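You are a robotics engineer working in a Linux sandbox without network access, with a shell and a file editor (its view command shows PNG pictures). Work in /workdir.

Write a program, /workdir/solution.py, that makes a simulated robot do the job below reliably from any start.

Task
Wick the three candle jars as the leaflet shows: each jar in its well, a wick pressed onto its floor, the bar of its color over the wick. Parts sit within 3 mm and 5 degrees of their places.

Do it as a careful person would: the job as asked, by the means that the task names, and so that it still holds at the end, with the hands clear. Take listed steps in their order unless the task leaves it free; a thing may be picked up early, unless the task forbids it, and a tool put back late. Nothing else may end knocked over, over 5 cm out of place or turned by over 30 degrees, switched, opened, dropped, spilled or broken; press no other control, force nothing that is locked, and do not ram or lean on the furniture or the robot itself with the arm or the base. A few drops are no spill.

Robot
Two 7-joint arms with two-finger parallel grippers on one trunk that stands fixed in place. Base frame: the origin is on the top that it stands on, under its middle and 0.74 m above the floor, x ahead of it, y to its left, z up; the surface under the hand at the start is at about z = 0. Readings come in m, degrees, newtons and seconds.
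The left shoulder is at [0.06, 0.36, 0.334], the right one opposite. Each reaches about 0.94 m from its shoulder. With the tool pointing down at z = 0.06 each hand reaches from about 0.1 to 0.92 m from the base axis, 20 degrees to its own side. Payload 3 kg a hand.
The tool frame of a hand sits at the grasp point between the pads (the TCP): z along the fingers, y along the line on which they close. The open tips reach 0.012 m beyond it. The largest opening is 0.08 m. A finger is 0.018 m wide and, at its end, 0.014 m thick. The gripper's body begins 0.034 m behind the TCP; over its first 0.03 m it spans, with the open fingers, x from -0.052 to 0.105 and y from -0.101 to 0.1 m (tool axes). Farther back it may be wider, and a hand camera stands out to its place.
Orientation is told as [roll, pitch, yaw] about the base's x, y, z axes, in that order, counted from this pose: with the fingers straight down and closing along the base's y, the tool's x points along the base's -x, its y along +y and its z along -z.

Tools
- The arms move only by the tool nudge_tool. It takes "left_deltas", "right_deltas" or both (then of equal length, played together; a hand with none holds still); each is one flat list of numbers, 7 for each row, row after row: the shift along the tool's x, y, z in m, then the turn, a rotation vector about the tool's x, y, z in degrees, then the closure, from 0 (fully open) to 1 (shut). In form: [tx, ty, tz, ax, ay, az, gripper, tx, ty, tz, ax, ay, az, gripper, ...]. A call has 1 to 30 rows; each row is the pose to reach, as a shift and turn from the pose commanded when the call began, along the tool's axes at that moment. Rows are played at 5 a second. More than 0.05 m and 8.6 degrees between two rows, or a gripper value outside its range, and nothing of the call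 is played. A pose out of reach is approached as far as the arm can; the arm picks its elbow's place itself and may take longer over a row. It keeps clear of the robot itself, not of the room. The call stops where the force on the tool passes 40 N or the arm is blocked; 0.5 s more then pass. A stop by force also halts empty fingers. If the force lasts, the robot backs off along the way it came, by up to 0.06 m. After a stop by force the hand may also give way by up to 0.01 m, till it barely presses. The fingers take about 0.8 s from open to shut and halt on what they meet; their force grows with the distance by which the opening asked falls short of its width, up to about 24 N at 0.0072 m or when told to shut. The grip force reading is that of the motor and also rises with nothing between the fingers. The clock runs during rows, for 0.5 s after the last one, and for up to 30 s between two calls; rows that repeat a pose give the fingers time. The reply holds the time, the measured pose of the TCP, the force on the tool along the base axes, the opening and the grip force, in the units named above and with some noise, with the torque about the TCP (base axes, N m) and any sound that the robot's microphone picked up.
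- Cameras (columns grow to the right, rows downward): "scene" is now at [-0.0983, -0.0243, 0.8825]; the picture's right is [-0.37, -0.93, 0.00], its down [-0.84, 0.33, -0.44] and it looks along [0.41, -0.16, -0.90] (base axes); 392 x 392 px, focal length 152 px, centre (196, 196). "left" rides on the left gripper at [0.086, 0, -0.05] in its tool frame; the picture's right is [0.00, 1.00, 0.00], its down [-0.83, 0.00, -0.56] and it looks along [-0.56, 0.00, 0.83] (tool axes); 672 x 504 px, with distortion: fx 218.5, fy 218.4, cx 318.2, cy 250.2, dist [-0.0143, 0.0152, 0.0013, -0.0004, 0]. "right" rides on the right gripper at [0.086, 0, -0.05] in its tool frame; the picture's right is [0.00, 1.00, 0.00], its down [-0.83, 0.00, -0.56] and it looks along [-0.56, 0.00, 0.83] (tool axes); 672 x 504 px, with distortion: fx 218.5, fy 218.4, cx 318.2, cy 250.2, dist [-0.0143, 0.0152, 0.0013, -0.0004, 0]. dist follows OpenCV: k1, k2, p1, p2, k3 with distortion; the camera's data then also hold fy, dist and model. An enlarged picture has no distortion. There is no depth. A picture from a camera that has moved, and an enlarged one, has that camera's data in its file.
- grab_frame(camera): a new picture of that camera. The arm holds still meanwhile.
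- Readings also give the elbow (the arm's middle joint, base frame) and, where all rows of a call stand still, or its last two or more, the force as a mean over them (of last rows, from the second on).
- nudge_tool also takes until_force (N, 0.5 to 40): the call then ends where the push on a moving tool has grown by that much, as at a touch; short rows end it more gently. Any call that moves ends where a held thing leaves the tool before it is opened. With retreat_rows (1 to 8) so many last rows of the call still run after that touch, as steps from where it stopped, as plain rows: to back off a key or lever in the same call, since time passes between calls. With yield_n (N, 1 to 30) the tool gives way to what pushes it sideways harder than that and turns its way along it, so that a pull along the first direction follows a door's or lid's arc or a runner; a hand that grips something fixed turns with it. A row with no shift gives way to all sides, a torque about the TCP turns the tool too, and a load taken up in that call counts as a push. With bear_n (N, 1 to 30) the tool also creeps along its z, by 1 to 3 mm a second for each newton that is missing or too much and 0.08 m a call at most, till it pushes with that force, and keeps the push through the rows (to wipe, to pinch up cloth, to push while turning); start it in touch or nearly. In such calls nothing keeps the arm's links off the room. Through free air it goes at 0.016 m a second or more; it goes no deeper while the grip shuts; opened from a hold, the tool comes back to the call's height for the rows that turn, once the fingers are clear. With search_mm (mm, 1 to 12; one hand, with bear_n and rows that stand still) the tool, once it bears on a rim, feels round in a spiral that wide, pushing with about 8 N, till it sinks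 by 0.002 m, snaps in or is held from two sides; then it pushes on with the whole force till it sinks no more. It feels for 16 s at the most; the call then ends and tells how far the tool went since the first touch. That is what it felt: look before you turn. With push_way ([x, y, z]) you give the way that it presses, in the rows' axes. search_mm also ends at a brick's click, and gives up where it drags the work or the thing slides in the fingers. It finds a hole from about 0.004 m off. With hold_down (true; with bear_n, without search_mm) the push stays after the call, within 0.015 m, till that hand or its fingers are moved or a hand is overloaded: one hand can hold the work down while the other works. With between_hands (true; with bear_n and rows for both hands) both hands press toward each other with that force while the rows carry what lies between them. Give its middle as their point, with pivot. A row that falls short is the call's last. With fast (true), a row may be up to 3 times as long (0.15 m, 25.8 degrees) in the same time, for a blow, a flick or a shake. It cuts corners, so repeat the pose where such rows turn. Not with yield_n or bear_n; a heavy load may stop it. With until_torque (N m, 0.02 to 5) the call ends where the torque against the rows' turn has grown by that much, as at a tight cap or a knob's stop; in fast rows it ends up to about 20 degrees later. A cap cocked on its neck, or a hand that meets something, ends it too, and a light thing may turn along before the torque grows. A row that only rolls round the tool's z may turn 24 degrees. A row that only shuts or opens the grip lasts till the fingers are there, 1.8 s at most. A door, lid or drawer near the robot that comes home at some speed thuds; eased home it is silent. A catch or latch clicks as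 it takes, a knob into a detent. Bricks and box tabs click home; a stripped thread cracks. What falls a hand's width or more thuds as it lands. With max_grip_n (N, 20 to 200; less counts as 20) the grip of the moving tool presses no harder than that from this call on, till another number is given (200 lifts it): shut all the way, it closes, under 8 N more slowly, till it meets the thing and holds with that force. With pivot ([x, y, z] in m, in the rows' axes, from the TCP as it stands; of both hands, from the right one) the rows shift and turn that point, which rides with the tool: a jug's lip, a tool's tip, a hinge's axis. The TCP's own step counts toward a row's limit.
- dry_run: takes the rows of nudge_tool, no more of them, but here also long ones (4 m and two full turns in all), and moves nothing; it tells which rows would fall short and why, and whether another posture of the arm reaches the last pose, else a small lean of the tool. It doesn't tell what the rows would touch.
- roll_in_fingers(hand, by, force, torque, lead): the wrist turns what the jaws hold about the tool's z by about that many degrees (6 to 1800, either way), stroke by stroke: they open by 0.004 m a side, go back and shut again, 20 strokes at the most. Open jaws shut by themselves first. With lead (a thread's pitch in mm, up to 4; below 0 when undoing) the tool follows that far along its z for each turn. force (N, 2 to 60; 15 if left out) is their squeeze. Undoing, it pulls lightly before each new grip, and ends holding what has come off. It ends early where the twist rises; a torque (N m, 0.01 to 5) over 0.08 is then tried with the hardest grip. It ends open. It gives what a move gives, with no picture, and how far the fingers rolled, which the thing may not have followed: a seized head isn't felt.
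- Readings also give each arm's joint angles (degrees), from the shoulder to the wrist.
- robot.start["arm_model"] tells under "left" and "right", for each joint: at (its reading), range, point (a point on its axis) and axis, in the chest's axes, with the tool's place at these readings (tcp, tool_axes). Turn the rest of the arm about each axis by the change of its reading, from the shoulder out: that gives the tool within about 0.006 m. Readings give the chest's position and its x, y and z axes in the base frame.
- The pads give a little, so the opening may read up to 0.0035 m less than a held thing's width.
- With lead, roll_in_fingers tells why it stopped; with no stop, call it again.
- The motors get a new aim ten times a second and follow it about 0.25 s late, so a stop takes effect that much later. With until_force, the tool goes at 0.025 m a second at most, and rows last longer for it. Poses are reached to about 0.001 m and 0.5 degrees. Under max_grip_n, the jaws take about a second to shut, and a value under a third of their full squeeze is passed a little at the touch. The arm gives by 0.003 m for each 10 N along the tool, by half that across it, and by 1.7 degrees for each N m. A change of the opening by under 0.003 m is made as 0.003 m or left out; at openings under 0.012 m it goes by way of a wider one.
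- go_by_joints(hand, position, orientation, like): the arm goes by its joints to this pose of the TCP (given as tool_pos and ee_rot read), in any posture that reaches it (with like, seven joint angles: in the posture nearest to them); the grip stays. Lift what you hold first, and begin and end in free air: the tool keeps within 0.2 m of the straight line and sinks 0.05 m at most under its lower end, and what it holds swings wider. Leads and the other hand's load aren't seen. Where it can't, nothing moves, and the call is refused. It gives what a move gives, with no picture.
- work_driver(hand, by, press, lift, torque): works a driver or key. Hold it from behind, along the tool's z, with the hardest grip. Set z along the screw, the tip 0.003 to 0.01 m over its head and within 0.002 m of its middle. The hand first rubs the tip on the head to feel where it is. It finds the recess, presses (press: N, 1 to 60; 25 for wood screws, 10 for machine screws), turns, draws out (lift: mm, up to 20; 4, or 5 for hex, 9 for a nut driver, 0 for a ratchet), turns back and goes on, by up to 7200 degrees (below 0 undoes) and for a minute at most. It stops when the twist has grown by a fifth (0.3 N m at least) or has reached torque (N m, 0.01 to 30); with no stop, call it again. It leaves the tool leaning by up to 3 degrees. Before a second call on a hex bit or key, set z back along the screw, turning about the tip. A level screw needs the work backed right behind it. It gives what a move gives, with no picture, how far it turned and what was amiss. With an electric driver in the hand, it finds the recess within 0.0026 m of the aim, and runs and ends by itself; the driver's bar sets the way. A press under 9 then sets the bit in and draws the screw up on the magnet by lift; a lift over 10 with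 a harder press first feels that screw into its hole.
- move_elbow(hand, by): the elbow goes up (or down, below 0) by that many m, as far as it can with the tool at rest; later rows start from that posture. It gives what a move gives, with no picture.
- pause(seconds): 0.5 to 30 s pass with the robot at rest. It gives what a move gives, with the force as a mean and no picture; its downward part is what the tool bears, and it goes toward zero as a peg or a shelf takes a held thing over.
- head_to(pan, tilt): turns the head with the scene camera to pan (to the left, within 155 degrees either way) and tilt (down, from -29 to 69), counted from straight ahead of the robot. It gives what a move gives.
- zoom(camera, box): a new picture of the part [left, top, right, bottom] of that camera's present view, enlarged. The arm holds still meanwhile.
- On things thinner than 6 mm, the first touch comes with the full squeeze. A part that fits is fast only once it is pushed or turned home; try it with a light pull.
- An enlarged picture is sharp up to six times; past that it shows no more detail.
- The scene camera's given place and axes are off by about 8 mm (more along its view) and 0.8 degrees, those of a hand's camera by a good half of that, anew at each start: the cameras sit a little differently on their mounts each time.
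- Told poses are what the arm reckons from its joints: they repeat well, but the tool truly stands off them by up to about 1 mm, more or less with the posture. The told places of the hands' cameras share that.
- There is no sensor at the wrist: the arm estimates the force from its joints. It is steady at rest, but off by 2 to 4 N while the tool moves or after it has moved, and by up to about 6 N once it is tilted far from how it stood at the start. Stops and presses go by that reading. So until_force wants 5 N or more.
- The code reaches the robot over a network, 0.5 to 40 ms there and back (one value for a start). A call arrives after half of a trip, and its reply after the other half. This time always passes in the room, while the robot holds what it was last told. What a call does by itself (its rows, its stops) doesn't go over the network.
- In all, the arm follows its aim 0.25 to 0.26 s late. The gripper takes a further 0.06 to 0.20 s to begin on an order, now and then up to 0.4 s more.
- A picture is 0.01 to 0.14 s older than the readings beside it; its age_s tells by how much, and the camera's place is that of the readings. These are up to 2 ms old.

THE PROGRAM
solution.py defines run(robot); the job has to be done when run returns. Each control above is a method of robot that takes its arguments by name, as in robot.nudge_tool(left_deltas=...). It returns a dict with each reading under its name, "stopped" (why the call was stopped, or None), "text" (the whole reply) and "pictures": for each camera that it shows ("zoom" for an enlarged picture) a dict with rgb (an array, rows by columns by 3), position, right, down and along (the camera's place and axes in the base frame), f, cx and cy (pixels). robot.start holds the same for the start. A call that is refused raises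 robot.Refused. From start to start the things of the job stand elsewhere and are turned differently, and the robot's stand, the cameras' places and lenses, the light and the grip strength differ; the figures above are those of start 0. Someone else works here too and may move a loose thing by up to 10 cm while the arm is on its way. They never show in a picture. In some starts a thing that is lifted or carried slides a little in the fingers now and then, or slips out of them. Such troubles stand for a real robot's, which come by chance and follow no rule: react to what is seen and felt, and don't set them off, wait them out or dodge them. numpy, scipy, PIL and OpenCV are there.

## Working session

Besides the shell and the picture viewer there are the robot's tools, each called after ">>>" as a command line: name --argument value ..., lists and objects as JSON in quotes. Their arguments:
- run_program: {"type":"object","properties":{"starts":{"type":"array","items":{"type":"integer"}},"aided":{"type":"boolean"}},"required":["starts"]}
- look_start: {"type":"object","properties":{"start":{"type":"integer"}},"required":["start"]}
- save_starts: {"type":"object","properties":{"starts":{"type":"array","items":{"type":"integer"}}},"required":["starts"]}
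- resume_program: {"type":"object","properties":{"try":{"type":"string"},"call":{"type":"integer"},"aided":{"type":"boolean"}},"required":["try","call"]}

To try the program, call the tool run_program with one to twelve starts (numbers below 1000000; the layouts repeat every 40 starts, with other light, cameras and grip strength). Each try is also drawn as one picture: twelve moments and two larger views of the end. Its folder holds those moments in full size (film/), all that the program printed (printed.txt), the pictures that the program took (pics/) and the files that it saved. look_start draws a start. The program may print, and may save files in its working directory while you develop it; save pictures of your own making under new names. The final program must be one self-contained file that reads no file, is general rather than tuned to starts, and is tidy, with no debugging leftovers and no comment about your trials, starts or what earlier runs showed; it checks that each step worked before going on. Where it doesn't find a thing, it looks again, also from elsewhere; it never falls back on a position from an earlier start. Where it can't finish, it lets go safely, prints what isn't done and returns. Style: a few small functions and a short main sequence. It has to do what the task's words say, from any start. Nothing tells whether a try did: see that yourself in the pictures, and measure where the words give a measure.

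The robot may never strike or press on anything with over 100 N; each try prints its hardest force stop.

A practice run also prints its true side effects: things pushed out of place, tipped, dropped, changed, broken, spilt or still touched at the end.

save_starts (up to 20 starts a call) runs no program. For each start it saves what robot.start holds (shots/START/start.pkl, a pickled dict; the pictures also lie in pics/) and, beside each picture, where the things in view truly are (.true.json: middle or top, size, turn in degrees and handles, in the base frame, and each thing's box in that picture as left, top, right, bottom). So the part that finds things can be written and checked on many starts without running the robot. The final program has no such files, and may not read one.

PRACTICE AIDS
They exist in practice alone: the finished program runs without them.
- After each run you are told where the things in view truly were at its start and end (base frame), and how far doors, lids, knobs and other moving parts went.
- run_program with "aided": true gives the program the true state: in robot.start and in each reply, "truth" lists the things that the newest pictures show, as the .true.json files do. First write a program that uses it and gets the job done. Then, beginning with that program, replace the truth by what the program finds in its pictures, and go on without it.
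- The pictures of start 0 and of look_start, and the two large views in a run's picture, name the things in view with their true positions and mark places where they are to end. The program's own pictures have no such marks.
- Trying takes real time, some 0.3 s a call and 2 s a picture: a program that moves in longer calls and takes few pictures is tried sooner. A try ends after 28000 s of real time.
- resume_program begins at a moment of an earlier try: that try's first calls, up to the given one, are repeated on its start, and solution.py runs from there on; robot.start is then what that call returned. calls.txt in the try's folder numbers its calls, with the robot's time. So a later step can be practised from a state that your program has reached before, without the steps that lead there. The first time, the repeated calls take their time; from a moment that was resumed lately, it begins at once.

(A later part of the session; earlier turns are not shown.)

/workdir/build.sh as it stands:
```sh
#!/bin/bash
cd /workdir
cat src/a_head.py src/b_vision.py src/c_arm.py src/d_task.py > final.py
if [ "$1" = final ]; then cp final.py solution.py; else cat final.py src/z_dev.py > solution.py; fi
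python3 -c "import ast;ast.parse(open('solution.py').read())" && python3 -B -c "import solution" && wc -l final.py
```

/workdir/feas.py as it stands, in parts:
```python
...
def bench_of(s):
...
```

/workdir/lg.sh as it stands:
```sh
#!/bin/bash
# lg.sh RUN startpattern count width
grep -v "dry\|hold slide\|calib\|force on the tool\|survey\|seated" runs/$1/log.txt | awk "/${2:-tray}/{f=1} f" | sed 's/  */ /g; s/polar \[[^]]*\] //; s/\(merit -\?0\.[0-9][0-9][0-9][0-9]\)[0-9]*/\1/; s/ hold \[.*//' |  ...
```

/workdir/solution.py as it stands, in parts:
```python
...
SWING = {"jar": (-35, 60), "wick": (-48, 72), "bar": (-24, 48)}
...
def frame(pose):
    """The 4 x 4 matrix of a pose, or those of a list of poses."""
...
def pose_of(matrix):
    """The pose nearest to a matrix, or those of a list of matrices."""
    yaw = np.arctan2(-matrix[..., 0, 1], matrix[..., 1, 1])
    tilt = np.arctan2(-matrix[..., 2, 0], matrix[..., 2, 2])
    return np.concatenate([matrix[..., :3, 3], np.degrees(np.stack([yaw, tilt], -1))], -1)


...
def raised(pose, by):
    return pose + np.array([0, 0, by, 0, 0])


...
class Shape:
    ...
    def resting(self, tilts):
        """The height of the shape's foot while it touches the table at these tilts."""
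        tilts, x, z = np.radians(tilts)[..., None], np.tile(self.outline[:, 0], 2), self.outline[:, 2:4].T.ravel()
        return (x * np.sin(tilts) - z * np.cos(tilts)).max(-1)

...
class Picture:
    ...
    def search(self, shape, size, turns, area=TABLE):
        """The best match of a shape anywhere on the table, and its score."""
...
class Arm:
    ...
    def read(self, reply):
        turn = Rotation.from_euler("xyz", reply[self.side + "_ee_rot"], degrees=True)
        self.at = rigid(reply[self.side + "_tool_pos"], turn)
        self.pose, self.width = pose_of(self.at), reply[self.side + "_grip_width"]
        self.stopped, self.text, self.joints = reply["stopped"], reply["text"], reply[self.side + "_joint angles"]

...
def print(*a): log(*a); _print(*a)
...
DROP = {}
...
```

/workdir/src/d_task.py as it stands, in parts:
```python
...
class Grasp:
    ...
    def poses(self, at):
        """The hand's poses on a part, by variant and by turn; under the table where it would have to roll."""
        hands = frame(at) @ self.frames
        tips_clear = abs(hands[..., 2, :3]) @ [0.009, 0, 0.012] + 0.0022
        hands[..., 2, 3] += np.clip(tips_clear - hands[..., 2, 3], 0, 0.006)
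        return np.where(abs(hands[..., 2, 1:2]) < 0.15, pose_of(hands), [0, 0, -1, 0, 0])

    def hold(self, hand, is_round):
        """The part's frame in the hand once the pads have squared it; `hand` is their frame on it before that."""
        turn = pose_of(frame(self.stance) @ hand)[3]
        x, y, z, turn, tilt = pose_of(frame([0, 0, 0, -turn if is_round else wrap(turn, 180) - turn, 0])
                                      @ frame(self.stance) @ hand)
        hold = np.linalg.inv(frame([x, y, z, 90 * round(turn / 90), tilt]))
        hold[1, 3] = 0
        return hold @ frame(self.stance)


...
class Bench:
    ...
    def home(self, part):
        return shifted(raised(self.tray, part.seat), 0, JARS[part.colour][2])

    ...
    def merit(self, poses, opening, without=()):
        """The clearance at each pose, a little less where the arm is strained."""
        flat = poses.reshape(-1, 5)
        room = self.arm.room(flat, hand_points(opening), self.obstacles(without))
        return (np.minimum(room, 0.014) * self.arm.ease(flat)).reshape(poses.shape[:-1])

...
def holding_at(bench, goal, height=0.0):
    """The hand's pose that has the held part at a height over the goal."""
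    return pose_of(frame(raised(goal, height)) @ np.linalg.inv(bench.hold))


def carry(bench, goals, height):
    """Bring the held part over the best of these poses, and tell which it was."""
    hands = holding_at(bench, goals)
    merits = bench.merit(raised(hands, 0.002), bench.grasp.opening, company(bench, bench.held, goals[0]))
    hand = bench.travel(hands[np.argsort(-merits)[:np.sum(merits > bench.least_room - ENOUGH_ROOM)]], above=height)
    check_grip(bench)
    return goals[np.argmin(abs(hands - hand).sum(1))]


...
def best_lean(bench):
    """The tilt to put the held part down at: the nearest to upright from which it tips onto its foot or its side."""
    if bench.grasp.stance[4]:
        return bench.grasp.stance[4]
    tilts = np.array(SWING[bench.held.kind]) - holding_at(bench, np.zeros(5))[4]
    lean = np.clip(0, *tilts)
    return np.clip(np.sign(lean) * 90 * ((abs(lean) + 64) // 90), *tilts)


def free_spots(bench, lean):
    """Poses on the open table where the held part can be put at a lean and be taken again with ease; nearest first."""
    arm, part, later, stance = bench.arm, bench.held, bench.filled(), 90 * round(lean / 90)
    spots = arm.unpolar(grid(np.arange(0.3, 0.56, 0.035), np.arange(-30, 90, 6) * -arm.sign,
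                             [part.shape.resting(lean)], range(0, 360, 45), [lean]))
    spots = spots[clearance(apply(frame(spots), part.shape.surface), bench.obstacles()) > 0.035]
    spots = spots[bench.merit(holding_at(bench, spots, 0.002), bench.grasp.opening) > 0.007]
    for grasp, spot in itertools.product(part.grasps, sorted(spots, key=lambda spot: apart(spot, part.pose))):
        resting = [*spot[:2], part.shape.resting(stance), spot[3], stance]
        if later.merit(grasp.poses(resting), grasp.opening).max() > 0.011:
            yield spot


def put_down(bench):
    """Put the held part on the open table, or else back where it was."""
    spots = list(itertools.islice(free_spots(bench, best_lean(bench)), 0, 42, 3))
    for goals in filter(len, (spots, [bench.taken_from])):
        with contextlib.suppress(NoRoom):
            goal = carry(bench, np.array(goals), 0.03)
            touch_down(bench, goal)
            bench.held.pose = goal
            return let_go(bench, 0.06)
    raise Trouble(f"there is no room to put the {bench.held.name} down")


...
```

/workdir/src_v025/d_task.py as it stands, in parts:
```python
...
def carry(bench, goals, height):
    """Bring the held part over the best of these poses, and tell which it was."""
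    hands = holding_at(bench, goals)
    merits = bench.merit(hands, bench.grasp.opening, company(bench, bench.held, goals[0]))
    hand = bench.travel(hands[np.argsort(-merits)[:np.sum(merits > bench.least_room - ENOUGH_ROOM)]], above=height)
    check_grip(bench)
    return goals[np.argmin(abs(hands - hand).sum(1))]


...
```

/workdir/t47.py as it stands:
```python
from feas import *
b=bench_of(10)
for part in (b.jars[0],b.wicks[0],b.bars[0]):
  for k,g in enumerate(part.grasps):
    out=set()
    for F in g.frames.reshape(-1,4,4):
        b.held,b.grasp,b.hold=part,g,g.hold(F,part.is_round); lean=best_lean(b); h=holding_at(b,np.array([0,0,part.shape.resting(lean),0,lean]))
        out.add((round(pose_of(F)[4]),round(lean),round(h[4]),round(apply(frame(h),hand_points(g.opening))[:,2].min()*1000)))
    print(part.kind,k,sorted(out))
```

```bash
cd /workdir; awk '/DROPPED green bar/{f=1} f' runs/029_start37/log.txt | sed 's/  */ /g' | grep -v dry | cut -c1-170 | head -40; echo; ./lg.sh 029_start33 "DROPPED green bar" 50 150 | grep -v "tray shift\|sighted" | head -24; echo; ./lg.sh 029_start12 "DROPPED green bar" 60 150 | grep -v "tray shift\|sighted" | head -26
```

```text
[224 268s] DROPPED green bar [ 0.3959 -0.1894 0.0754 46.277 -21.9478]
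[224 268s] Trying again: the arm was held up on its way (dropped).
[230 273s] survey [ 0.4972 -0.1385 0.2207] wick holder e[ 2.7 -0.1 0. ]y0.0
[233 279s] survey [ 0.1564 -0.0003 0.2206] blue bar e[-0.6 0.2 -0.5]y-0.1 | green bar e[13.8 6.7 -3.6]y-49.4 TILT 15
[243 293s] examined True green bar [ 0.4049 -0.1735 0.0304 -132.3746 176.4165] views 3 score 0.73 e[1.5 0.2 6.9]y1.6 TILT 15
[246 301s] survey [ 0.4241 -0.1873 0.0887] green bar e[2.4 1.1 6.9]y-1.3 TILT 15
[248 303s] sighted green bar score 0.82
[248 303s] grip green bar [ 0.424 -0.187 0.0292 -15.2635 49.7935] polar [ 0.4031 25.4244 0.0292 -40.6879 49.7935] merit 0.011256475849595462
[250 306s] sighted green bar score 0.78
[256 311s] taken green bar [ 0.4006 -0.1816 0.0614 73.3769 179.8059] score 0.78 e[-2.4 -7.6 37.9]y27.4 TILT 15 w 0.0189 hold [ -0.0163 0. -0.017 90. 180. ]
[260 316s] nudge {'until_force': 6} [0.4237, -0.1887, 0.0278] [0.0, 48.0, -16.7] w 0.0189 F [1.2, 0.8, 2.0] [] the force on the tool changed by as much
[262 319s] put down [ 0.423 -0.1885 0.0876 -16.7 47.9 ]
[266 321s] survey [ 0.5011 -0.1286 0.2198] wick holder e[0.4 2.9 0. ]y-0.1
[269 327s] survey [0.1553 0.0001 0.2205] 
[272 333s] survey [ 0.449 -0.2191 0.2197] wick holder e[0.2 1.4 0. ]y0.1
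[275 339s] survey [ 0.6433 -0.4638 0.2195] wick holder e[1.1 0.3 0. ]y0.3
[278 344s] survey [ 0.3609 -0.6128 0.2196] wick holder e[1.3 0.7 0. ]y0.3 | green bar e[ 12.3 -32.2 2.2]y-87.4 TILT 14
[287 356s] examined True green bar [ 0.3947 -0.1806 0.0291 77.8709 -177.6055] views 3 score 0.67 e[1.6 1.1 6.6]y2.9 TILT 14
[287 356s] made room [ 0.3947 -0.1806 0.0291 77.8709 -177.6055]
[287 356s] attempt open green bar 0.003
[290 364s] survey [ 0.3957 -0.1771 0.0882] green bar e[-0.2 2.7 6.6]y-2.9 TILT 14
[292 366s] sighted green bar score 0.84
[292 366s] grip green bar [ 0.3941 -0.1753 0.0279 72.074 32.3945] polar [ 0.3818 28.9364 0.0279 43.1376 32.3945] merit 0.013532170123887133
[294 368s] sighted green bar score 0.80
[297 372s] taken green bar [ 0.3937 -0.1803 0.0584 70.1534 -177.5055] score 0.80 e[ 0.6 1.3 35.9]y-4.8 TILT 14 w 0.0648 hold [ -0.0039 0. -0.0019 -0. 150.1944]
[301 377s] nudge {'until_force': 6} [0.396, -0.1752, 0.0281] [-0.1, 32.2, 70.0] w 0.0648 F [0.6, -0.5, -0.3] [] the force on the tool changed by as much
[303 379s] put down [ 0.396 -0.1759 0.0879 70.0531 32.1 ]
[307 382s] survey [ 0.4929 -0.1262 0.2202] wick holder e[0.4 2.4 0. ]y-0.2
[310 388s] survey [0.1565 0.0001 0.219 ] 
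[313 394s] survey [ 0.4484 -0.2183 0.2204] wick holder e[0.3 1.2 0. ]y0.3
[316 399s] survey [ 0.645 -0.4622 0.2207] wick holder e[1.3 0.4 0. ]y0.2
[319 404s] survey [ 0.3616 -0.613 0.2208] wick holder e[1.6 0.3 0. ]y0.1 | green bar e[ 27.5 -14.3 -3.8]y-46.0 TILT 13
[328 414s] examined True green bar [ 0.3944 -0.1835 0.0286 72.9826 -176.4347] views 3 score 0.68 e[1.3 1.1 6.1]y4.0 TILT 13
[328 414s] made room [ 0.3944 -0.1835 0.0286 72.9826 -176.4347]
[328 414s] attempt open green bar 0.003
[331 422s] survey [ 0.3935 -0.1727 0.0778] green bar e[-5.7 4.4 6.1]y0.7 TILT 13
[334 426s] survey [ 0.4878 -0.1155 0.2203] wick holder | green bar e[2.1 2.7 6.1]y4.5 TILT 13
[337 430s] survey [0.1562 0.0006 0.22 ] green bar e[-1.5 2.8 6.1]y2.8 TILT 13
[340 435s] survey [ 0.4484 -0.2187 0.2199] wick holder e[0.2 1.2 0. ]y0.1 | green bar e[-0.5 3.8 6.1]y0.4 TILT 13
[343 439s] survey [ 0.6439 -0.4636 0.2193] wick holder e[1.2 0.3 0. ]y0.2 | green bar e[ 7.4 -0.7 6.1]y-7.0 TILT 13

[224 267s] DROPPED green bar [ 0.4321 -0.307 0.075 56.552 -22.1201]
[224 267s] Trying again: the arm was held up on its way (dropped).
[238 282s] examined True green bar [ 0.4459 -0.3098 0.0151 -92.5696 179.4152] views 3 score 0.86 e[-0.1 0.1 -0.4]y0.4 TILT 180
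[243 292s] grip green bar [ 0.4735 -0.3111 0.0171 -3.8196 30. ] merit 0.0139
[248 297s] taken green bar [ 0.4548 -0.3096 0.0444 87.5502 179.9133] score 0.63 e[ 8.8 0.4 28.9]y0.6 TILT 180 w 0.0193
[254 310s] put down [ 0.5115 -0.2641 0.0776 12. 30.0002]
[267 321s] examined True green bar [ 0.4825 -0.2704 0.0151 -77.014 179.5944] views 3 score 0.85 e[36.5 39.6 -0.4]y16.0 TILT 180
[267 321s] made room [ 0.4825 -0.2704 0.0151 -77.014 179.5944]
[267 321s] attempt open green bar 0.003
[273 335s] grip green bar [ 0.4801 -0.2645 0.018 103.0641 47.4056] merit 0.0116
[278 341s] taken green bar [ 0.4794 -0.2723 0.0449 102.9 -179.5944] score 0.78 e[33.4 37.6 29.4]y15.9 TILT 180 w 0.0641
[284 364s] put down [ 0.5307 -0.6322 0.0797 59.9183 -24.1001]
[381 388s] examined True green bar [ 0.5279 -0.6379 0.01 -120.1795 -89.9347] views 3 score 0.78 e[-0.3 -0.4 0. ]y-0.2 TILT 90
[381 388s] made room [ 0.5279 -0.6379 0.01 -120.1795 -89.9347]
[381 388s] attempt open green bar 0.003
[386 405s] grip blue bar [ 0.2729 -0.4719 0.018 -98.6562 30. ] merit 0.0133
[391 411s] taken blue bar [ 0.2756 -0.4496 0.0299 171.1503 -0.0864] score 1.00 e[-0.4 1.4 29.4]y0.2 w 0.0193
[397 422s] put down [ 0.355 -0.4913 0.0777 -23.8497 30.2 ]
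[397 422s] made room [ 0.3341 -0.482 -0. 246. 0. ]
[397 422s] attempt open blue bar 0.003
[402 427s] grip blue bar [ 0.3334 -0.486 0.018 -114.1406 30. ] merit 0.0129
[407 433s] taken blue bar [ 0.3351 -0.4811 0.03 -113.95 0. ] score 0.98 e[ 0.1 1.9 29.5]y0.1 w 0.07
[424 454s] HOME blue bar off mm [-0.5 -1.1 0. 0. ] score 0.96 e[-0.9 -0.6 -0.5]y0.1
[429 460s] grip green bar [ 0.5331 -0.6251 0.0182 60.6799 46.9347] merit 0.0117

[337 482s] DROPPED green bar [ 0.3762 0.3519 0.0752 60.4901 -22.0399]
[337 482s] Trying again: the arm was held up on its way (dropped).
[352 498s] examined True green bar [ 0.4269 0.3848 0.0102 -111.2658 90.7521] views 3 score 0.78 e[ 0.2 -0.2 0.1]y-0.3 TILT 90
[357 510s] grip blue bar [ 0.3603 0.1846 0.018 -25.2969 30. ] merit 0.0139
[362 516s] taken blue bar [ 0.3727 0.1788 0.0298 -115.7 0. ] score 0.99 e[-0.3 -0.2 29.3]y0.3 w 0.0194
[368 526s] put down [ 0.476 0.2711 0.0778 -12.05 30. ]
[368 526s] made room [ 0.4904 0.2685 -0. 258. 0. ]
[368 526s] attempt open blue bar 0.003
[373 531s] grip blue bar [ 0.4929 0.272 0.018 77.9844 30. ] merit 0.0119
[378 538s] taken blue bar [ 0.4919 0.2676 0.0299 78.0997 0. ] score 0.98 e[-0.1 -1.4 29.4]y0.1 w 0.0698
[393 556s] HOME blue bar off mm [-0.1 0.1 0. 0. ] score 0.96 e[ 0.1 -0.2 -0.5]y0.0
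[399 564s] grip green bar [ 0.4247 0.3783 0.0181 68.2342 29.2479] merit 0.0094
[404 570s] taken green bar [ 0.4191 0.3642 0.0392 68.8 89.1479] score 0.94 e[-2.2 -6.8 29.3]y-0.2 TILT 90 w 0.0641
[410 582s] put down [ 0.5149 0.3603 0.0783 -0.1 30.0002]
[423 594s] examined True green bar [ 0.523 0.3591 0.01 -179.8511 89.3803] views 3 score 0.78 e[ 0.5 -1. 0.1]y0.1 TILT 90
[423 594s] made room [ 0.523 0.3591 0.01 -179.8511 89.3803]
[423 594s] attempt open green bar 0.003
[428 604s] grip green bar [ 0.5166 0.3587 0.0181 0.852 30.6197] merit 0.0139
[433 611s] nudge {} [0.5155, 0.3591, 0.048] [0.2, 30.6, 0.1] w 0.0533 F [0.9, -2.2, -0.6] [] the held thing left the tool; the comman
[433 611s] Trying again: the green bar is not in the fingers.
[448 625s] examined True green bar [ 0.529 0.3593 0.01 4.0587 -89.3805] views 3 score 0.79 e[-0.5 -1.2 0.1]y0.1 TILT 90
[471 641s] grip green bar [ 0.5227 0.3585 0.0181 4.7618 30.6195] merit 0.0139
[479 649s] taken green bar [ 0.5284 0.3592 0.0403 3.7486 -89.3805] score 0.91 e[-1. -1.3 30.4]y-0.3 TILT 90 w 0.0641
[485 662s] put down [ 0.5695 0.3661 0.0786 -89.9494 30.4 ]
[498 677s] examined True green bar [ 0.5699 0.3595 0.01 -89.7715 -89.5161] views 3 score 0.79 e[-0.1 -0. 0.1]y0.2 TILT 90
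[498 677s] made room [ 0.5699 0.3595 0.01 -89.7715 -89.5161]
```

View /workdir/runs/029_start37/film.png

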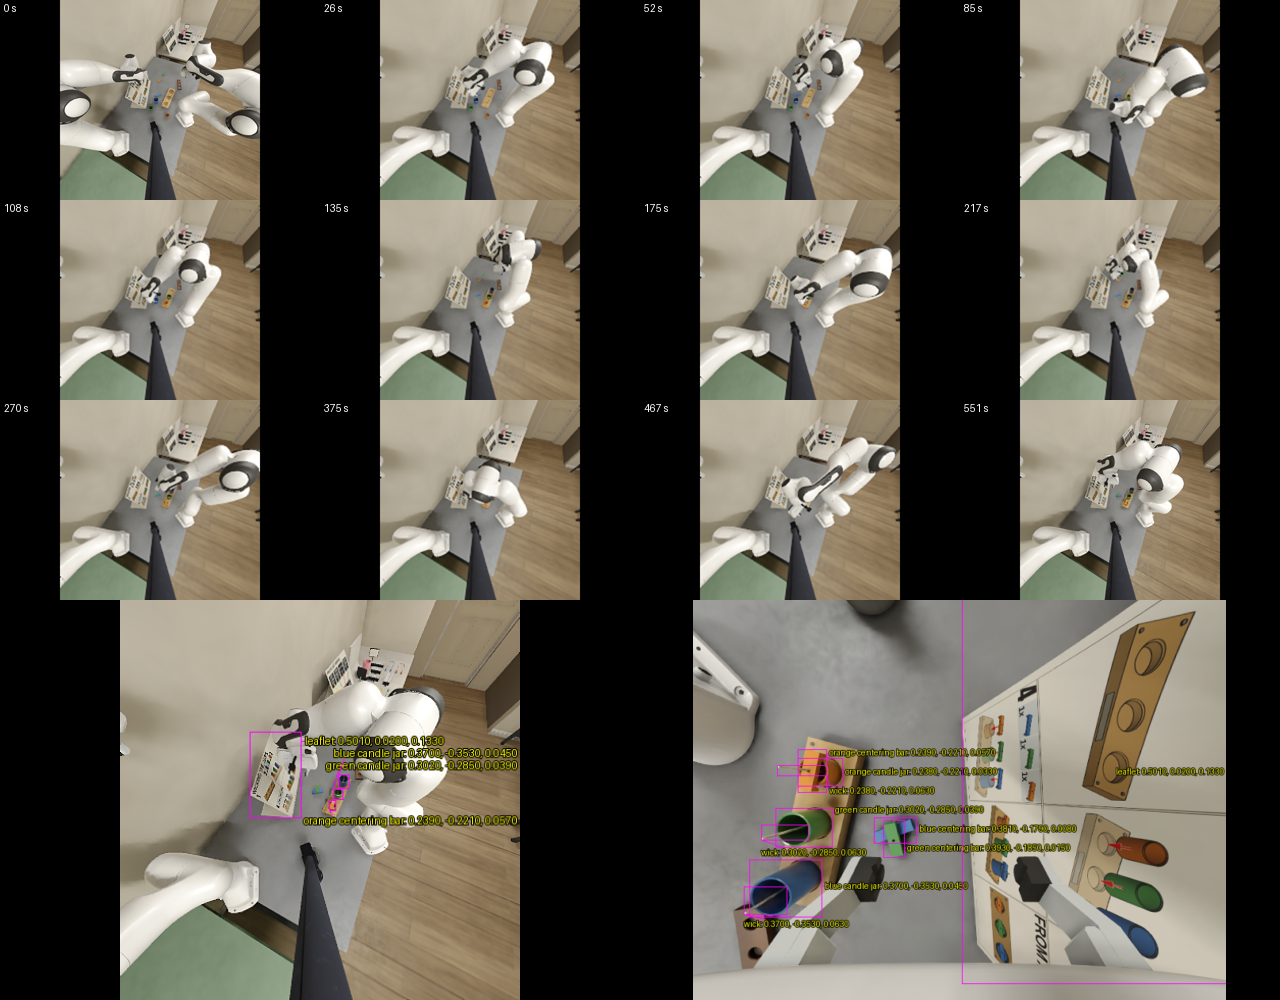

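```bash
cd /workdir; python3 - <<'E'
p='src/d_task.py'; s=open(p).read()
a=s.index('        turn = pose_of(frame(self.stance) @ hand)[3]'); b=s.index('        hold[1, 3] = 0')
s=s[:a]+'''        hand = pose_of(frame(self.stance) @ hand)
        if is_round:
            hand = pose_of(frame([0, 0, 0, -hand[3], 0]) @ frame(hand))
        hold = np.linalg.inv(frame([*hand[:3], 90 * round(hand[3] / 90), hand[4]]))
'''+s[b:]
s=s.replace('''    tilts = np.array(SWING[bench.held.kind]) - holding_at(bench, np.zeros(5))[4]
''','''    turn, tilt = holding_at(bench, np.zeros(5))[3:]
    tilts = sorted((swing - tilt) * (1 if abs(turn) < 135 else -1) for swing in SWING[bench.held.kind])
''')
s=s.replace('bench.merit(raised(hands, 0.002), bench.grasp.opening','bench.merit(hands, bench.grasp.opening')
s=s.replace('holding_at(bench, spots, 0.002)','holding_at(bench, spots, 0.004)')
s=s.replace('''            goal = carry(bench, np.array(goals), 0.03)
''','''            goal = raised(carry(bench, raised(np.array(goals), 0.004), 0.026), -0.004)
''')
open(p,'w').write(s)
E
./build.sh; python3 t47.py | grep "bar [0-3] "; cat > t50.py <<'E'
from feas import *
b=bench_of(37)
for p in b.jars+b.wicks+b.bars[:1]: p.pose=b.home(p); p.done=True
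part=b.bars[1]; part.pose=np.array([0.4006,-0.1816,0.0614,73.3769,179.8059])
for k,v,t in ((7,15,0),(6,3,0),(9,3,0),(9,3,1),(10,9,0),(1,0,1),(2,0,1)):
    g=part.grasps[k]; b.held,b.grasp,b.hold=part,g,g.hold(g.frames[v,t],False); lean=best_lean(b); t0=time.time(); sp=list(itertools.islice(free_spots(b,lean),0,42,3))
    st=90*round(lean/90); q=np.array([*sp[0][:2],part.shape.resting(st),sp[0][3],st]) if sp else None
    print(k,lean,len(sp),'%.1f s'%(time.time()-t0),holding_at(b,sp[0]) if sp else '', np.round([b.merit(x.poses(q),x.opening).max()*1000 for x in part.grasps[:3]]) if sp else '')
E
python3 t50.py; cat >> solution.py <<'E'
DROP.update({'green bar': (0.13,0.075,-52)})
E
```

```text
1257 final.py
bar 0 [(30, 0, 30, 3), (39, 0, 39, 3), (48, 0, 48, 3)]
bar 1 [(-43, -19, -24, 4), (-43, 19, -24, 4), (66, -18, 48, 4), (66, 18, 48, 4)]
bar 2 [(-133, -109, -24, 6), (-133, 109, -24, 6), (156, -108, 48, 3), (156, 108, 48, 3)]
bar 3 [(-15, 0, -15, 4), (0, 0, 0, 6), (15, 0, 15, 4), (30, 0, 30, 3), (39, 0, 39, 3), (48, 0, 48, 3)]
7 180 14 2.4 s [  0.477  -0.218   0.014 108.     48.   ] [-351. -348.   12.]
6 180 14 3.1 s [ 0.482 -0.223  0.014 18.    30.   ] [-351. -348.   12.]
9 90 14 2.6 s [ 0.459 -0.23   0.018 18.    30.   ] [-489.   13. -348.]
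9 90 14 10.9 s [  0.514  -0.22    0.018 108.     30.   ] [-556.   12. -490.]
10 90 14 2.7 s [  0.454  -0.228   0.018 108.     30.   ] [-489.   13. -348.]
1 -19.000000000000007 14 1.5 s [  0.459  -0.18    0.018 -21.    -24.   ] [  12. -487. -382.]
2 -109.0 14 11.3 s [  0.511  -0.212   0.021 -72.    -24.   ] [-556.   12. -490.]
```

>>> run_program --starts '[37,38,39,13]' --aided true

```text
start 37: the program ran to its end; ended at 369 s after 315 calls; force stops 0; side effects: none; picture: runs/030_start37/film.png
truly, at the start (base frame, m): orange candle jar middle [0.098, -0.174, 0.023], turned -91.0 degrees; orange centering bar middle [0.617, -0.278, 0.008], turned -60.0 degrees; green candle jar middle [0.242, -0.032, 0.029], turned 77.0 degrees; green centering bar middle [0.715, -0.383, 0.008], turned 142.0 degrees; blue candle jar middle [0.309, -0.12, 0.035], turned 116.0 degrees; blue centering bar middle [0.39, -0.172, 0.008], turned 81.0 degrees; wick middle [0.399, -0.491, 0.052], turned -23.0 degrees; wick middle [0.449, -0.512, 0.052], turned -23.0 degrees; wick middle [0.5, -0.533, 0.052], turned -23.0 degrees; leaflet middle [0.501, 0.02, 0.133], turned -25.0 degrees; wick holder middle [0.449, -0.512, 0.007], turned -23.0 degrees
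truly, at the end (base frame, m): orange candle jar middle [0.238, -0.221, 0.033], turned -106.0 degrees; orange centering bar middle [0.238, -0.221, 0.057], turned -45.0 degrees; green candle jar middle [0.301, -0.285, 0.039], turned 32.0 degrees; green centering bar middle [0.302, -0.285, 0.069], turned 135.0 degrees; blue candle jar middle [0.371, -0.353, 0.045], turned 72.0 degrees; blue centering bar middle [0.371, -0.354, 0.081], turned 135.0 degrees; wick middle [0.371, -0.353, 0.063], turned -7.0 degrees; wick middle [0.238, -0.221, 0.063], turned 36.0 degrees; wick middle [0.301, -0.285, 0.063], turned 7.0 degrees; wick holder middle [0.449, -0.512, 0.007], turned -23.0 degrees; leaflet middle [0.501, 0.02, 0.133], turned -25.0 degrees
Trying again: the arm was held up on its way (dropped).
All three jars are wicked.

start 38: the program ran to its end; ended at 460 s after 382 calls; force stops 0; side effects: none; picture: runs/030_start38/film.png
truly, at the start (base frame, m): orange candle jar middle [0.379, -0.203, 0.023], turned 89.0 degrees; orange centering bar middle [0.37, -0.458, 0.008], turned -114.0 degrees; green candle jar middle [0.256, -0.034, 0.029], turned 8.0 degrees; green centering bar middle [0.551, -0.344, 0.008], turned -121.0 degrees; blue candle jar middle [0.131, 0.135, 0.035], turned -170.0 degrees; blue centering bar middle [0.491, -0.258, 0.008], turned 47.0 degrees; wick middle [0.433, -0.35, 0.052], turned -47.0 degrees; wick middle [0.471, -0.39, 0.052], turned -47.0 degrees; wick middle [0.508, -0.431, 0.052], turned -47.0 degrees; leaflet middle [0.529, -0.024, 0.133], turned -54.0 degrees; wick holder middle [0.471, -0.39, 0.007], turned -47.0 degrees
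truly, at the end (base frame, m): orange candle jar middle [0.167, -0.151, 0.033], turned 119.0 degrees; orange centering bar middle [0.167, -0.151, 0.057], turned -45.0 degrees; green candle jar middle [0.232, -0.214, 0.039], turned -7.0 degrees; green centering bar middle [0.231, -0.215, 0.069], turned 135.0 degrees; blue candle jar middle [0.3, -0.283, 0.045], turned 145.0 degrees; blue centering bar middle [0.3, -0.283, 0.081], turned -45.0 degrees; wick middle [0.3, -0.283, 0.063], turned -33.0 degrees; wick middle [0.167, -0.151, 0.063], turned 12.0 degrees; wick middle [0.232, -0.214, 0.063], turned 13.0 degrees; wick holder middle [0.471, -0.391, 0.007], turned -47.0 degrees; leaflet middle [0.529, -0.024, 0.133], turned -54.0 degrees
Trying again: the arm was held up on its way (dropped).
All three jars are wicked.

start 39: the program ran to its end; ended at 546 s after 436 calls; force stops 0; side effects: none; picture: runs/030_start39/film.png
truly, at the start (base frame, m): orange candle jar middle [0.217, 0.023, 0.023], turned -25.0 degrees; orange centering bar middle [0.392, -0.123, 0.008], turned -129.0 degrees; green candle jar middle [0.096, -0.059, 0.029], turned 169.0 degrees; green centering bar middle [0.452, -0.255, 0.008], turned -86.0 degrees; blue candle jar middle [0.316, -0.188, 0.035], turned 143.0 degrees; blue centering bar middle [0.293, -0.066, 0.008], turned 61.0 degrees; wick middle [0.427, -0.39, 0.052], turned -83.0 degrees; wick middle [0.434, -0.445, 0.052], turned -83.0 degrees; wick middle [0.442, -0.499, 0.052], turned -83.0 degrees; leaflet middle [0.578, -0.056, 0.133], turned -48.0 degrees; wick holder middle [0.434, -0.445, 0.007], turned -83.0 degrees
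truly, at the end (base frame, m): orange candle jar middle [0.203, -0.186, 0.033], turned -56.0 degrees; orange centering bar middle [0.203, -0.186, 0.057], turned -45.0 degrees; green candle jar middle [0.267, -0.249, 0.039], turned -101.0 degrees; green centering bar middle [0.267, -0.249, 0.069], turned 136.0 degrees; blue candle jar middle [0.336, -0.319, 0.045], turned 113.0 degrees; blue centering bar middle [0.336, -0.318, 0.081], turned 135.0 degrees; wick middle [0.336, -0.319, 0.063], turned -68.0 degrees; wick middle [0.203, -0.186, 0.063], turned -23.0 degrees; wick middle [0.267, -0.249, 0.063], turned -37.0 degrees; wick holder middle [0.434, -0.445, 0.007], turned -83.0 degrees; leaflet middle [0.578, -0.056, 0.133], turned -48.0 degrees
Trying again: the arm was held up on its way (dropped).
All three jars are wicked.

start 13: the program ran to its end; ended at 488 s after 417 calls; force stops 0; side effects: none; picture: runs/030_start13/film.png
truly, at the start (base frame, m): orange candle jar middle [0.503, 0.439, 0.023], turned 32.0 degrees; orange centering bar middle [0.288, -0.164, 0.008], turned -28.0 degrees; green candle jar middle [0.444, 0.386, 0.029], turned 24.0 degrees; green centering bar middle [0.322, 0.123, 0.008], turned 24.0 degrees; blue candle jar middle [0.498, 0.291, 0.035], turned -45.0 degrees; blue centering bar middle [0.104, 0.021, 0.008], turned 99.0 degrees; leaflet middle [0.525, 0.034, 0.133], turned -142.0 degrees; wick holder middle [0.194, -0.02, 0.007], turned -141.0 degrees
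truly, at the end (base frame, m): orange candle jar middle [0.345, 0.327, 0.033], turned 16.0 degrees; orange centering bar middle [0.344, 0.327, 0.057], turned 45.0 degrees; green candle jar middle [0.281, 0.263, 0.039], turned -66.0 degrees; green centering bar middle [0.281, 0.263, 0.069], turned -134.0 degrees; blue candle jar middle [0.212, 0.195, 0.045], turned -91.0 degrees; blue centering bar middle [0.212, 0.195, 0.081], turned -135.0 degrees; wick middle [0.212, 0.195, 0.063], turned -110.0 degrees; wick holder middle [0.194, -0.019, 0.007], turned -141.0 degrees; leaflet middle [0.525, 0.034, 0.133], turned -142.0 degrees
Trying again: the arm was held up on its way (dropped).
All three jars are wicked.
```

```bash
cd /workdir; cp -r src src_v030; ./build.sh final; awk 'length>120{print FNR": "length}' solution.py; python3 - <<'E'
import ast,re,collections
s=open('solution.py').read(); t=ast.parse(s)
names=[n.name for n in ast.walk(t) if isinstance(n,(ast.FunctionDef,ast.ClassDef))]+[x.id for n in t.body if isinstance(n,ast.Assign) for tg in n.targets for x in ast.walk(tg) if isinstance(x,ast.Name)]
print('unused:',[n for n in names if len(re.findall(r'\b'+n+r'\b',s))<2])
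fs=[(n.end_lineno-n.lineno+1,n.name) for n in ast.walk(t) if isinstance(n,ast.FunctionDef)]
print(len(fs),sorted(fs)[-6:])
print([l for l in s.split('\n') if re.search(r'open\(|pickle|truth|start\d|trial',l)])
E
sed -n 1,45p solution.py; sed -n '/^class Grasp/,/^class Thing/p' solution.py; sed -n '/^def best_lean/,$p' solution.py
```

```text
1257 final.py
unused: ['run']
130 [(17, 'set_all'), (17, 'take'), (18, 'calibrate'), (18, 'colour_map'), (20, 'fit_held'), (22, 'fit_tumbled')]
[]
"""Wick three candle jars: the jars into their wells, a wick into each, then the bars.

A pose is [x, y, z, yaw, tilt] in metres and degrees; the tilt is about the pose's own y.
The hand's frame sits at the TCP, with z up the fingers and y along the closing line. The hand
works tilted, so that the arm reaches in close to its shoulder, the camera looks straight down
and a wick's end passes beside the palm.
"""
import contextlib
import copy
import itertools

import cv2
import numpy as np
from scipy import ndimage
from scipy.optimize import least_squares
from scipy.spatial.transform import Rotation

# Colour: jar radius, jar height, place of its well along the tray.
JARS = {"green": (0.0255, 0.058, -0.005),
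        "orange": (0.0225, 0.046, -0.095),
        "blue": (0.0285, 0.070, 0.092)}
TRAY_TOP, WELL_FLOOR, JAR_FLOOR, JAR_WALL = 0.024, 0.010, 0.007, 0.0034
TABLE, AHEAD = ((-0.2, 0.95), (-0.85, 0.85)), ((0.1, 0.7), (-0.5, 0.5))
SCREWS = np.array([[x, y, 0.025] for x in (-0.034, 0.034) for y in (-0.135, 0.135)])
WICK_LENGTH, BAR_HEIGHT, BAR_FEET = 0.092, 0.015, 0.007
SOCKETS = [[0, y, 0.006] for y in (-0.055, 0, 0.055)]
FULLY_OPEN = 0.08
TILTS, AROUND = (30, 39, 48), range(0, 360, 15)
# Between which tilts the hand may put a part down on the table.
SWING = {"jar": (-35, 60), "wick": (-48, 72), "bar": (-24, 48)}
ENOUGH_ROOM = 0.003
# Where the hand looks for things: distance from its shoulder, bearing toward the other arm.
LOOKOUTS = [(0.26, 75), (0.3, 20), (0.48, -10), (0.28, -40), (0.58, 10), (0.42, 70), (0.2, 110)]


class Trouble(Exception):
    """A step did not work out."""


class NoRoom(Trouble):
    """The hand has no clear way to where it is wanted."""


# ---------------------------------------------------------------- geometry

class Grasp:
    """A way to hold a part: the hand's turns and tilts on it, the TCP's height, and the part's width there.

    All these count from a frame in which the part has the pose `stance`; `lead` keeps the pads on a low part.
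    """

    def __init__(self, turns, tilts, height, width, spare=0.016, lead=0.0, places=(0,), stance=(0, 0, 0, 0, 0)):
        self.height, self.width, self.opening, self.stance = height, width, min(width + spare, FULLY_OPEN), stance
        hands = [[shifted([0, along, height, turn, tilt], lead * np.sin(np.radians(tilt))) for turn in turns]
                 for tilt, along in grid(tilts, places)]
        self.frames = np.linalg.inv(frame(stance)) @ frame(hands)

    def poses(self, at):
        """The hand's poses on a part, by variant and by turn; under the table where it would have to roll."""
        hands = frame(at) @ self.frames
        tips_clear = abs(hands[..., 2, :3]) @ [0.009, 0, 0.012] + 0.0022
        hands[..., 2, 3] += np.clip(tips_clear - hands[..., 2, 3], 0, 0.006)
        return np.where(abs(hands[..., 2, 1:2]) < 0.15, pose_of(hands), [0, 0, -1, 0, 0])

    def hold(self, hand, is_round):
        """The part's frame in the hand once the pads have squared it; `hand` is their frame on it before that."""
        hand = pose_of(frame(self.stance) @ hand)
        if is_round:
            hand = pose_of(frame([0, 0, 0, -hand[3], 0]) @ frame(hand))
        hold = np.linalg.inv(frame([*hand[:3], 90 * round(hand[3] / 90), hand[4]]))
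        hold[1, 3] = 0
        return hold @ frame(self.stance)


class Thing:
def best_lean(bench):
    """The tilt to put the held part down at: the nearest to upright from which it tips onto its foot or its side."""
    if bench.grasp.stance[4]:
        return bench.grasp.stance[4]
    turn, tilt = holding_at(bench, np.zeros(5))[3:]
    tilts = sorted((swing - tilt) * (1 if abs(turn) < 135 else -1) for swing in SWING[bench.held.kind])
    lean = np.clip(0, *tilts)
    return np.clip(np.sign(lean) * 90 * ((abs(lean) + 64) // 90), *tilts)


def free_spots(bench, lean):
    """Poses on the open table where the held part can be put at a lean and be taken again with ease; nearest first."""
    arm, part, later, stance = bench.arm, bench.held, bench.filled(), 90 * round(lean / 90)
    spots = arm.unpolar(grid(np.arange(0.3, 0.56, 0.035), np.arange(-30, 90, 6) * -arm.sign,
                             [part.shape.resting(lean)], range(0, 360, 45), [lean]))
    spots = spots[clearance(apply(frame(spots), part.shape.surface), bench.obstacles()) > 0.035]
    spots = spots[bench.merit(holding_at(bench, spots, 0.004), bench.grasp.opening) > 0.007]
    for grasp, spot in itertools.product(part.grasps, sorted(spots, key=lambda spot: apart(spot, part.pose))):
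        resting = [*spot[:2], part.shape.resting(stance), spot[3], stance]
        if later.merit(grasp.poses(resting), grasp.opening).max() > 0.011:
            yield spot


def put_down(bench):
    """Put the held part on the open table, or else back where it was."""
    spots = list(itertools.islice(free_spots(bench, best_lean(bench)), 0, 42, 3))
    for goals in filter(len, (spots, [bench.taken_from])):
        with contextlib.suppress(NoRoom):
            goal = raised(carry(bench, raised(np.array(goals), 0.004), 0.026), -0.004)
            touch_down(bench, goal)
            bench.held.pose = goal
            return let_go(bench, 0.06)
    raise Trouble(f"there is no room to put the {bench.held.name} down")


def lay_out(bench, part):
    """Take a hemmed-in or toppled part any way that there is room for, and put it in the open."""
    for grasp in sorted(part.grasps[1:], key=lambda grasp: -min(grips(bench, part, grasp)[1], 0.006)):
        with contextlib.suppress(NoRoom):
            take(bench, part, grasp)
            break
    else:
        raise NoRoom(f"there is no room to take the {part.name}")
    put_down(bench)
    if part.pose[4] or part.kind == "wick":
        find_again(bench, part)


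def recover(bench):
    """After a mishap: put down what is still in the fingers, and get the hand clear."""
    if bench.holds():
        try:
            return put_down(bench)
        except Trouble:
            if bench.holds():
                bench.arm.go(raised(bench.arm.pose, -0.2), 0.004, until_force=6)
    if bench.held:
        bench.held.pose = bench.held.pose * [1, 1, 0, 1, 0]
    let_go(bench, 0.06)


def free_hemmed_bars(bench):
    """Lay out the bars that could hardly be taken once the tray is filled."""
    for bar in bench.bars:
        now, later = (max(grips(state, bar, grasp)[1] for grasp in bar.grasps) for state in (bench, bench.filled()))
        if later < 0.007 and now > later + 0.001:
            try:
                lay_out(bench, bar)
            except Trouble:
                recover(bench)
                find_again(bench, bar)


def attempt(bench, part):
    """One try at a part; where the hand has no room for it, make room or ask for less."""
    try:
        set_part(bench, part)
        bench.least_room = ENOUGH_ROOM
    except NoRoom:
        with contextlib.suppress(NoRoom):
            if not bench.held and (part.tries % 2 or grips(bench, part, part.grasps[0])[1] < 0.011):
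                return lay_out(bench, part)
        bench.least_room = max(bench.least_room - 0.002, -ENOUGH_ROOM)
        if bench.held:
            raise


def set_all(bench, parts):
    """Bring each of these parts to its place, with fresh tries after a mishap; jars that have room go first."""
    def promise(part):
        room = grips(bench, part, part.grasps[0], bench.home(part))[1] if part.kind == "jar" else 0
        return np.clip(room, 0, 0.007) - 0.003 * (part.tries // 3)

    while not all(part.done for part in parts):
        part = max((part for part in parts if not part.done), key=promise)
        if part.tries > 11:
            raise Trouble(f"too many mishaps with the {part.name}")
        try:
            attempt(bench, part)
        except (Trouble, bench.robot.Refused) as trouble:
            print(f"Trying again: {trouble}.")
            recover(bench)
            find_again(bench, part)
        part.tries += 1


def check_bars(bench):
    """Look at the bars once more, and set anew any that has been turned or shifted."""
    for bar in bench.bars:
        bench.overlook(bar.pose, 0.15)
        if not is_home(bench, bar):
            find_again(bench, bar)
    set_all(bench, bench.bars)


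def give_up(bench, reason):
    """Tell what is not done, and let go safely."""
    print(f"Stopped: {reason}. Not done:", ", ".join(part.name for part in bench.parts if not part.done))
    if bench.arm:
        with contextlib.suppress(Trouble, bench.robot.Refused):
            recover(bench)


def run(robot):
    bench = Bench(robot)
    try:
        choose_arm(bench)
        learn_table(bench)
        free_hemmed_bars(bench)
        for parts in (bench.jars, bench.wicks, bench.bars):
            set_all(bench, parts)
        check_bars(bench)
    except (Trouble, robot.Refused) as trouble:
        return give_up(bench, trouble)
    bench.arm.go(raised(bench.arm.pose, 0.08))
    print("All three jars are wicked.")
```

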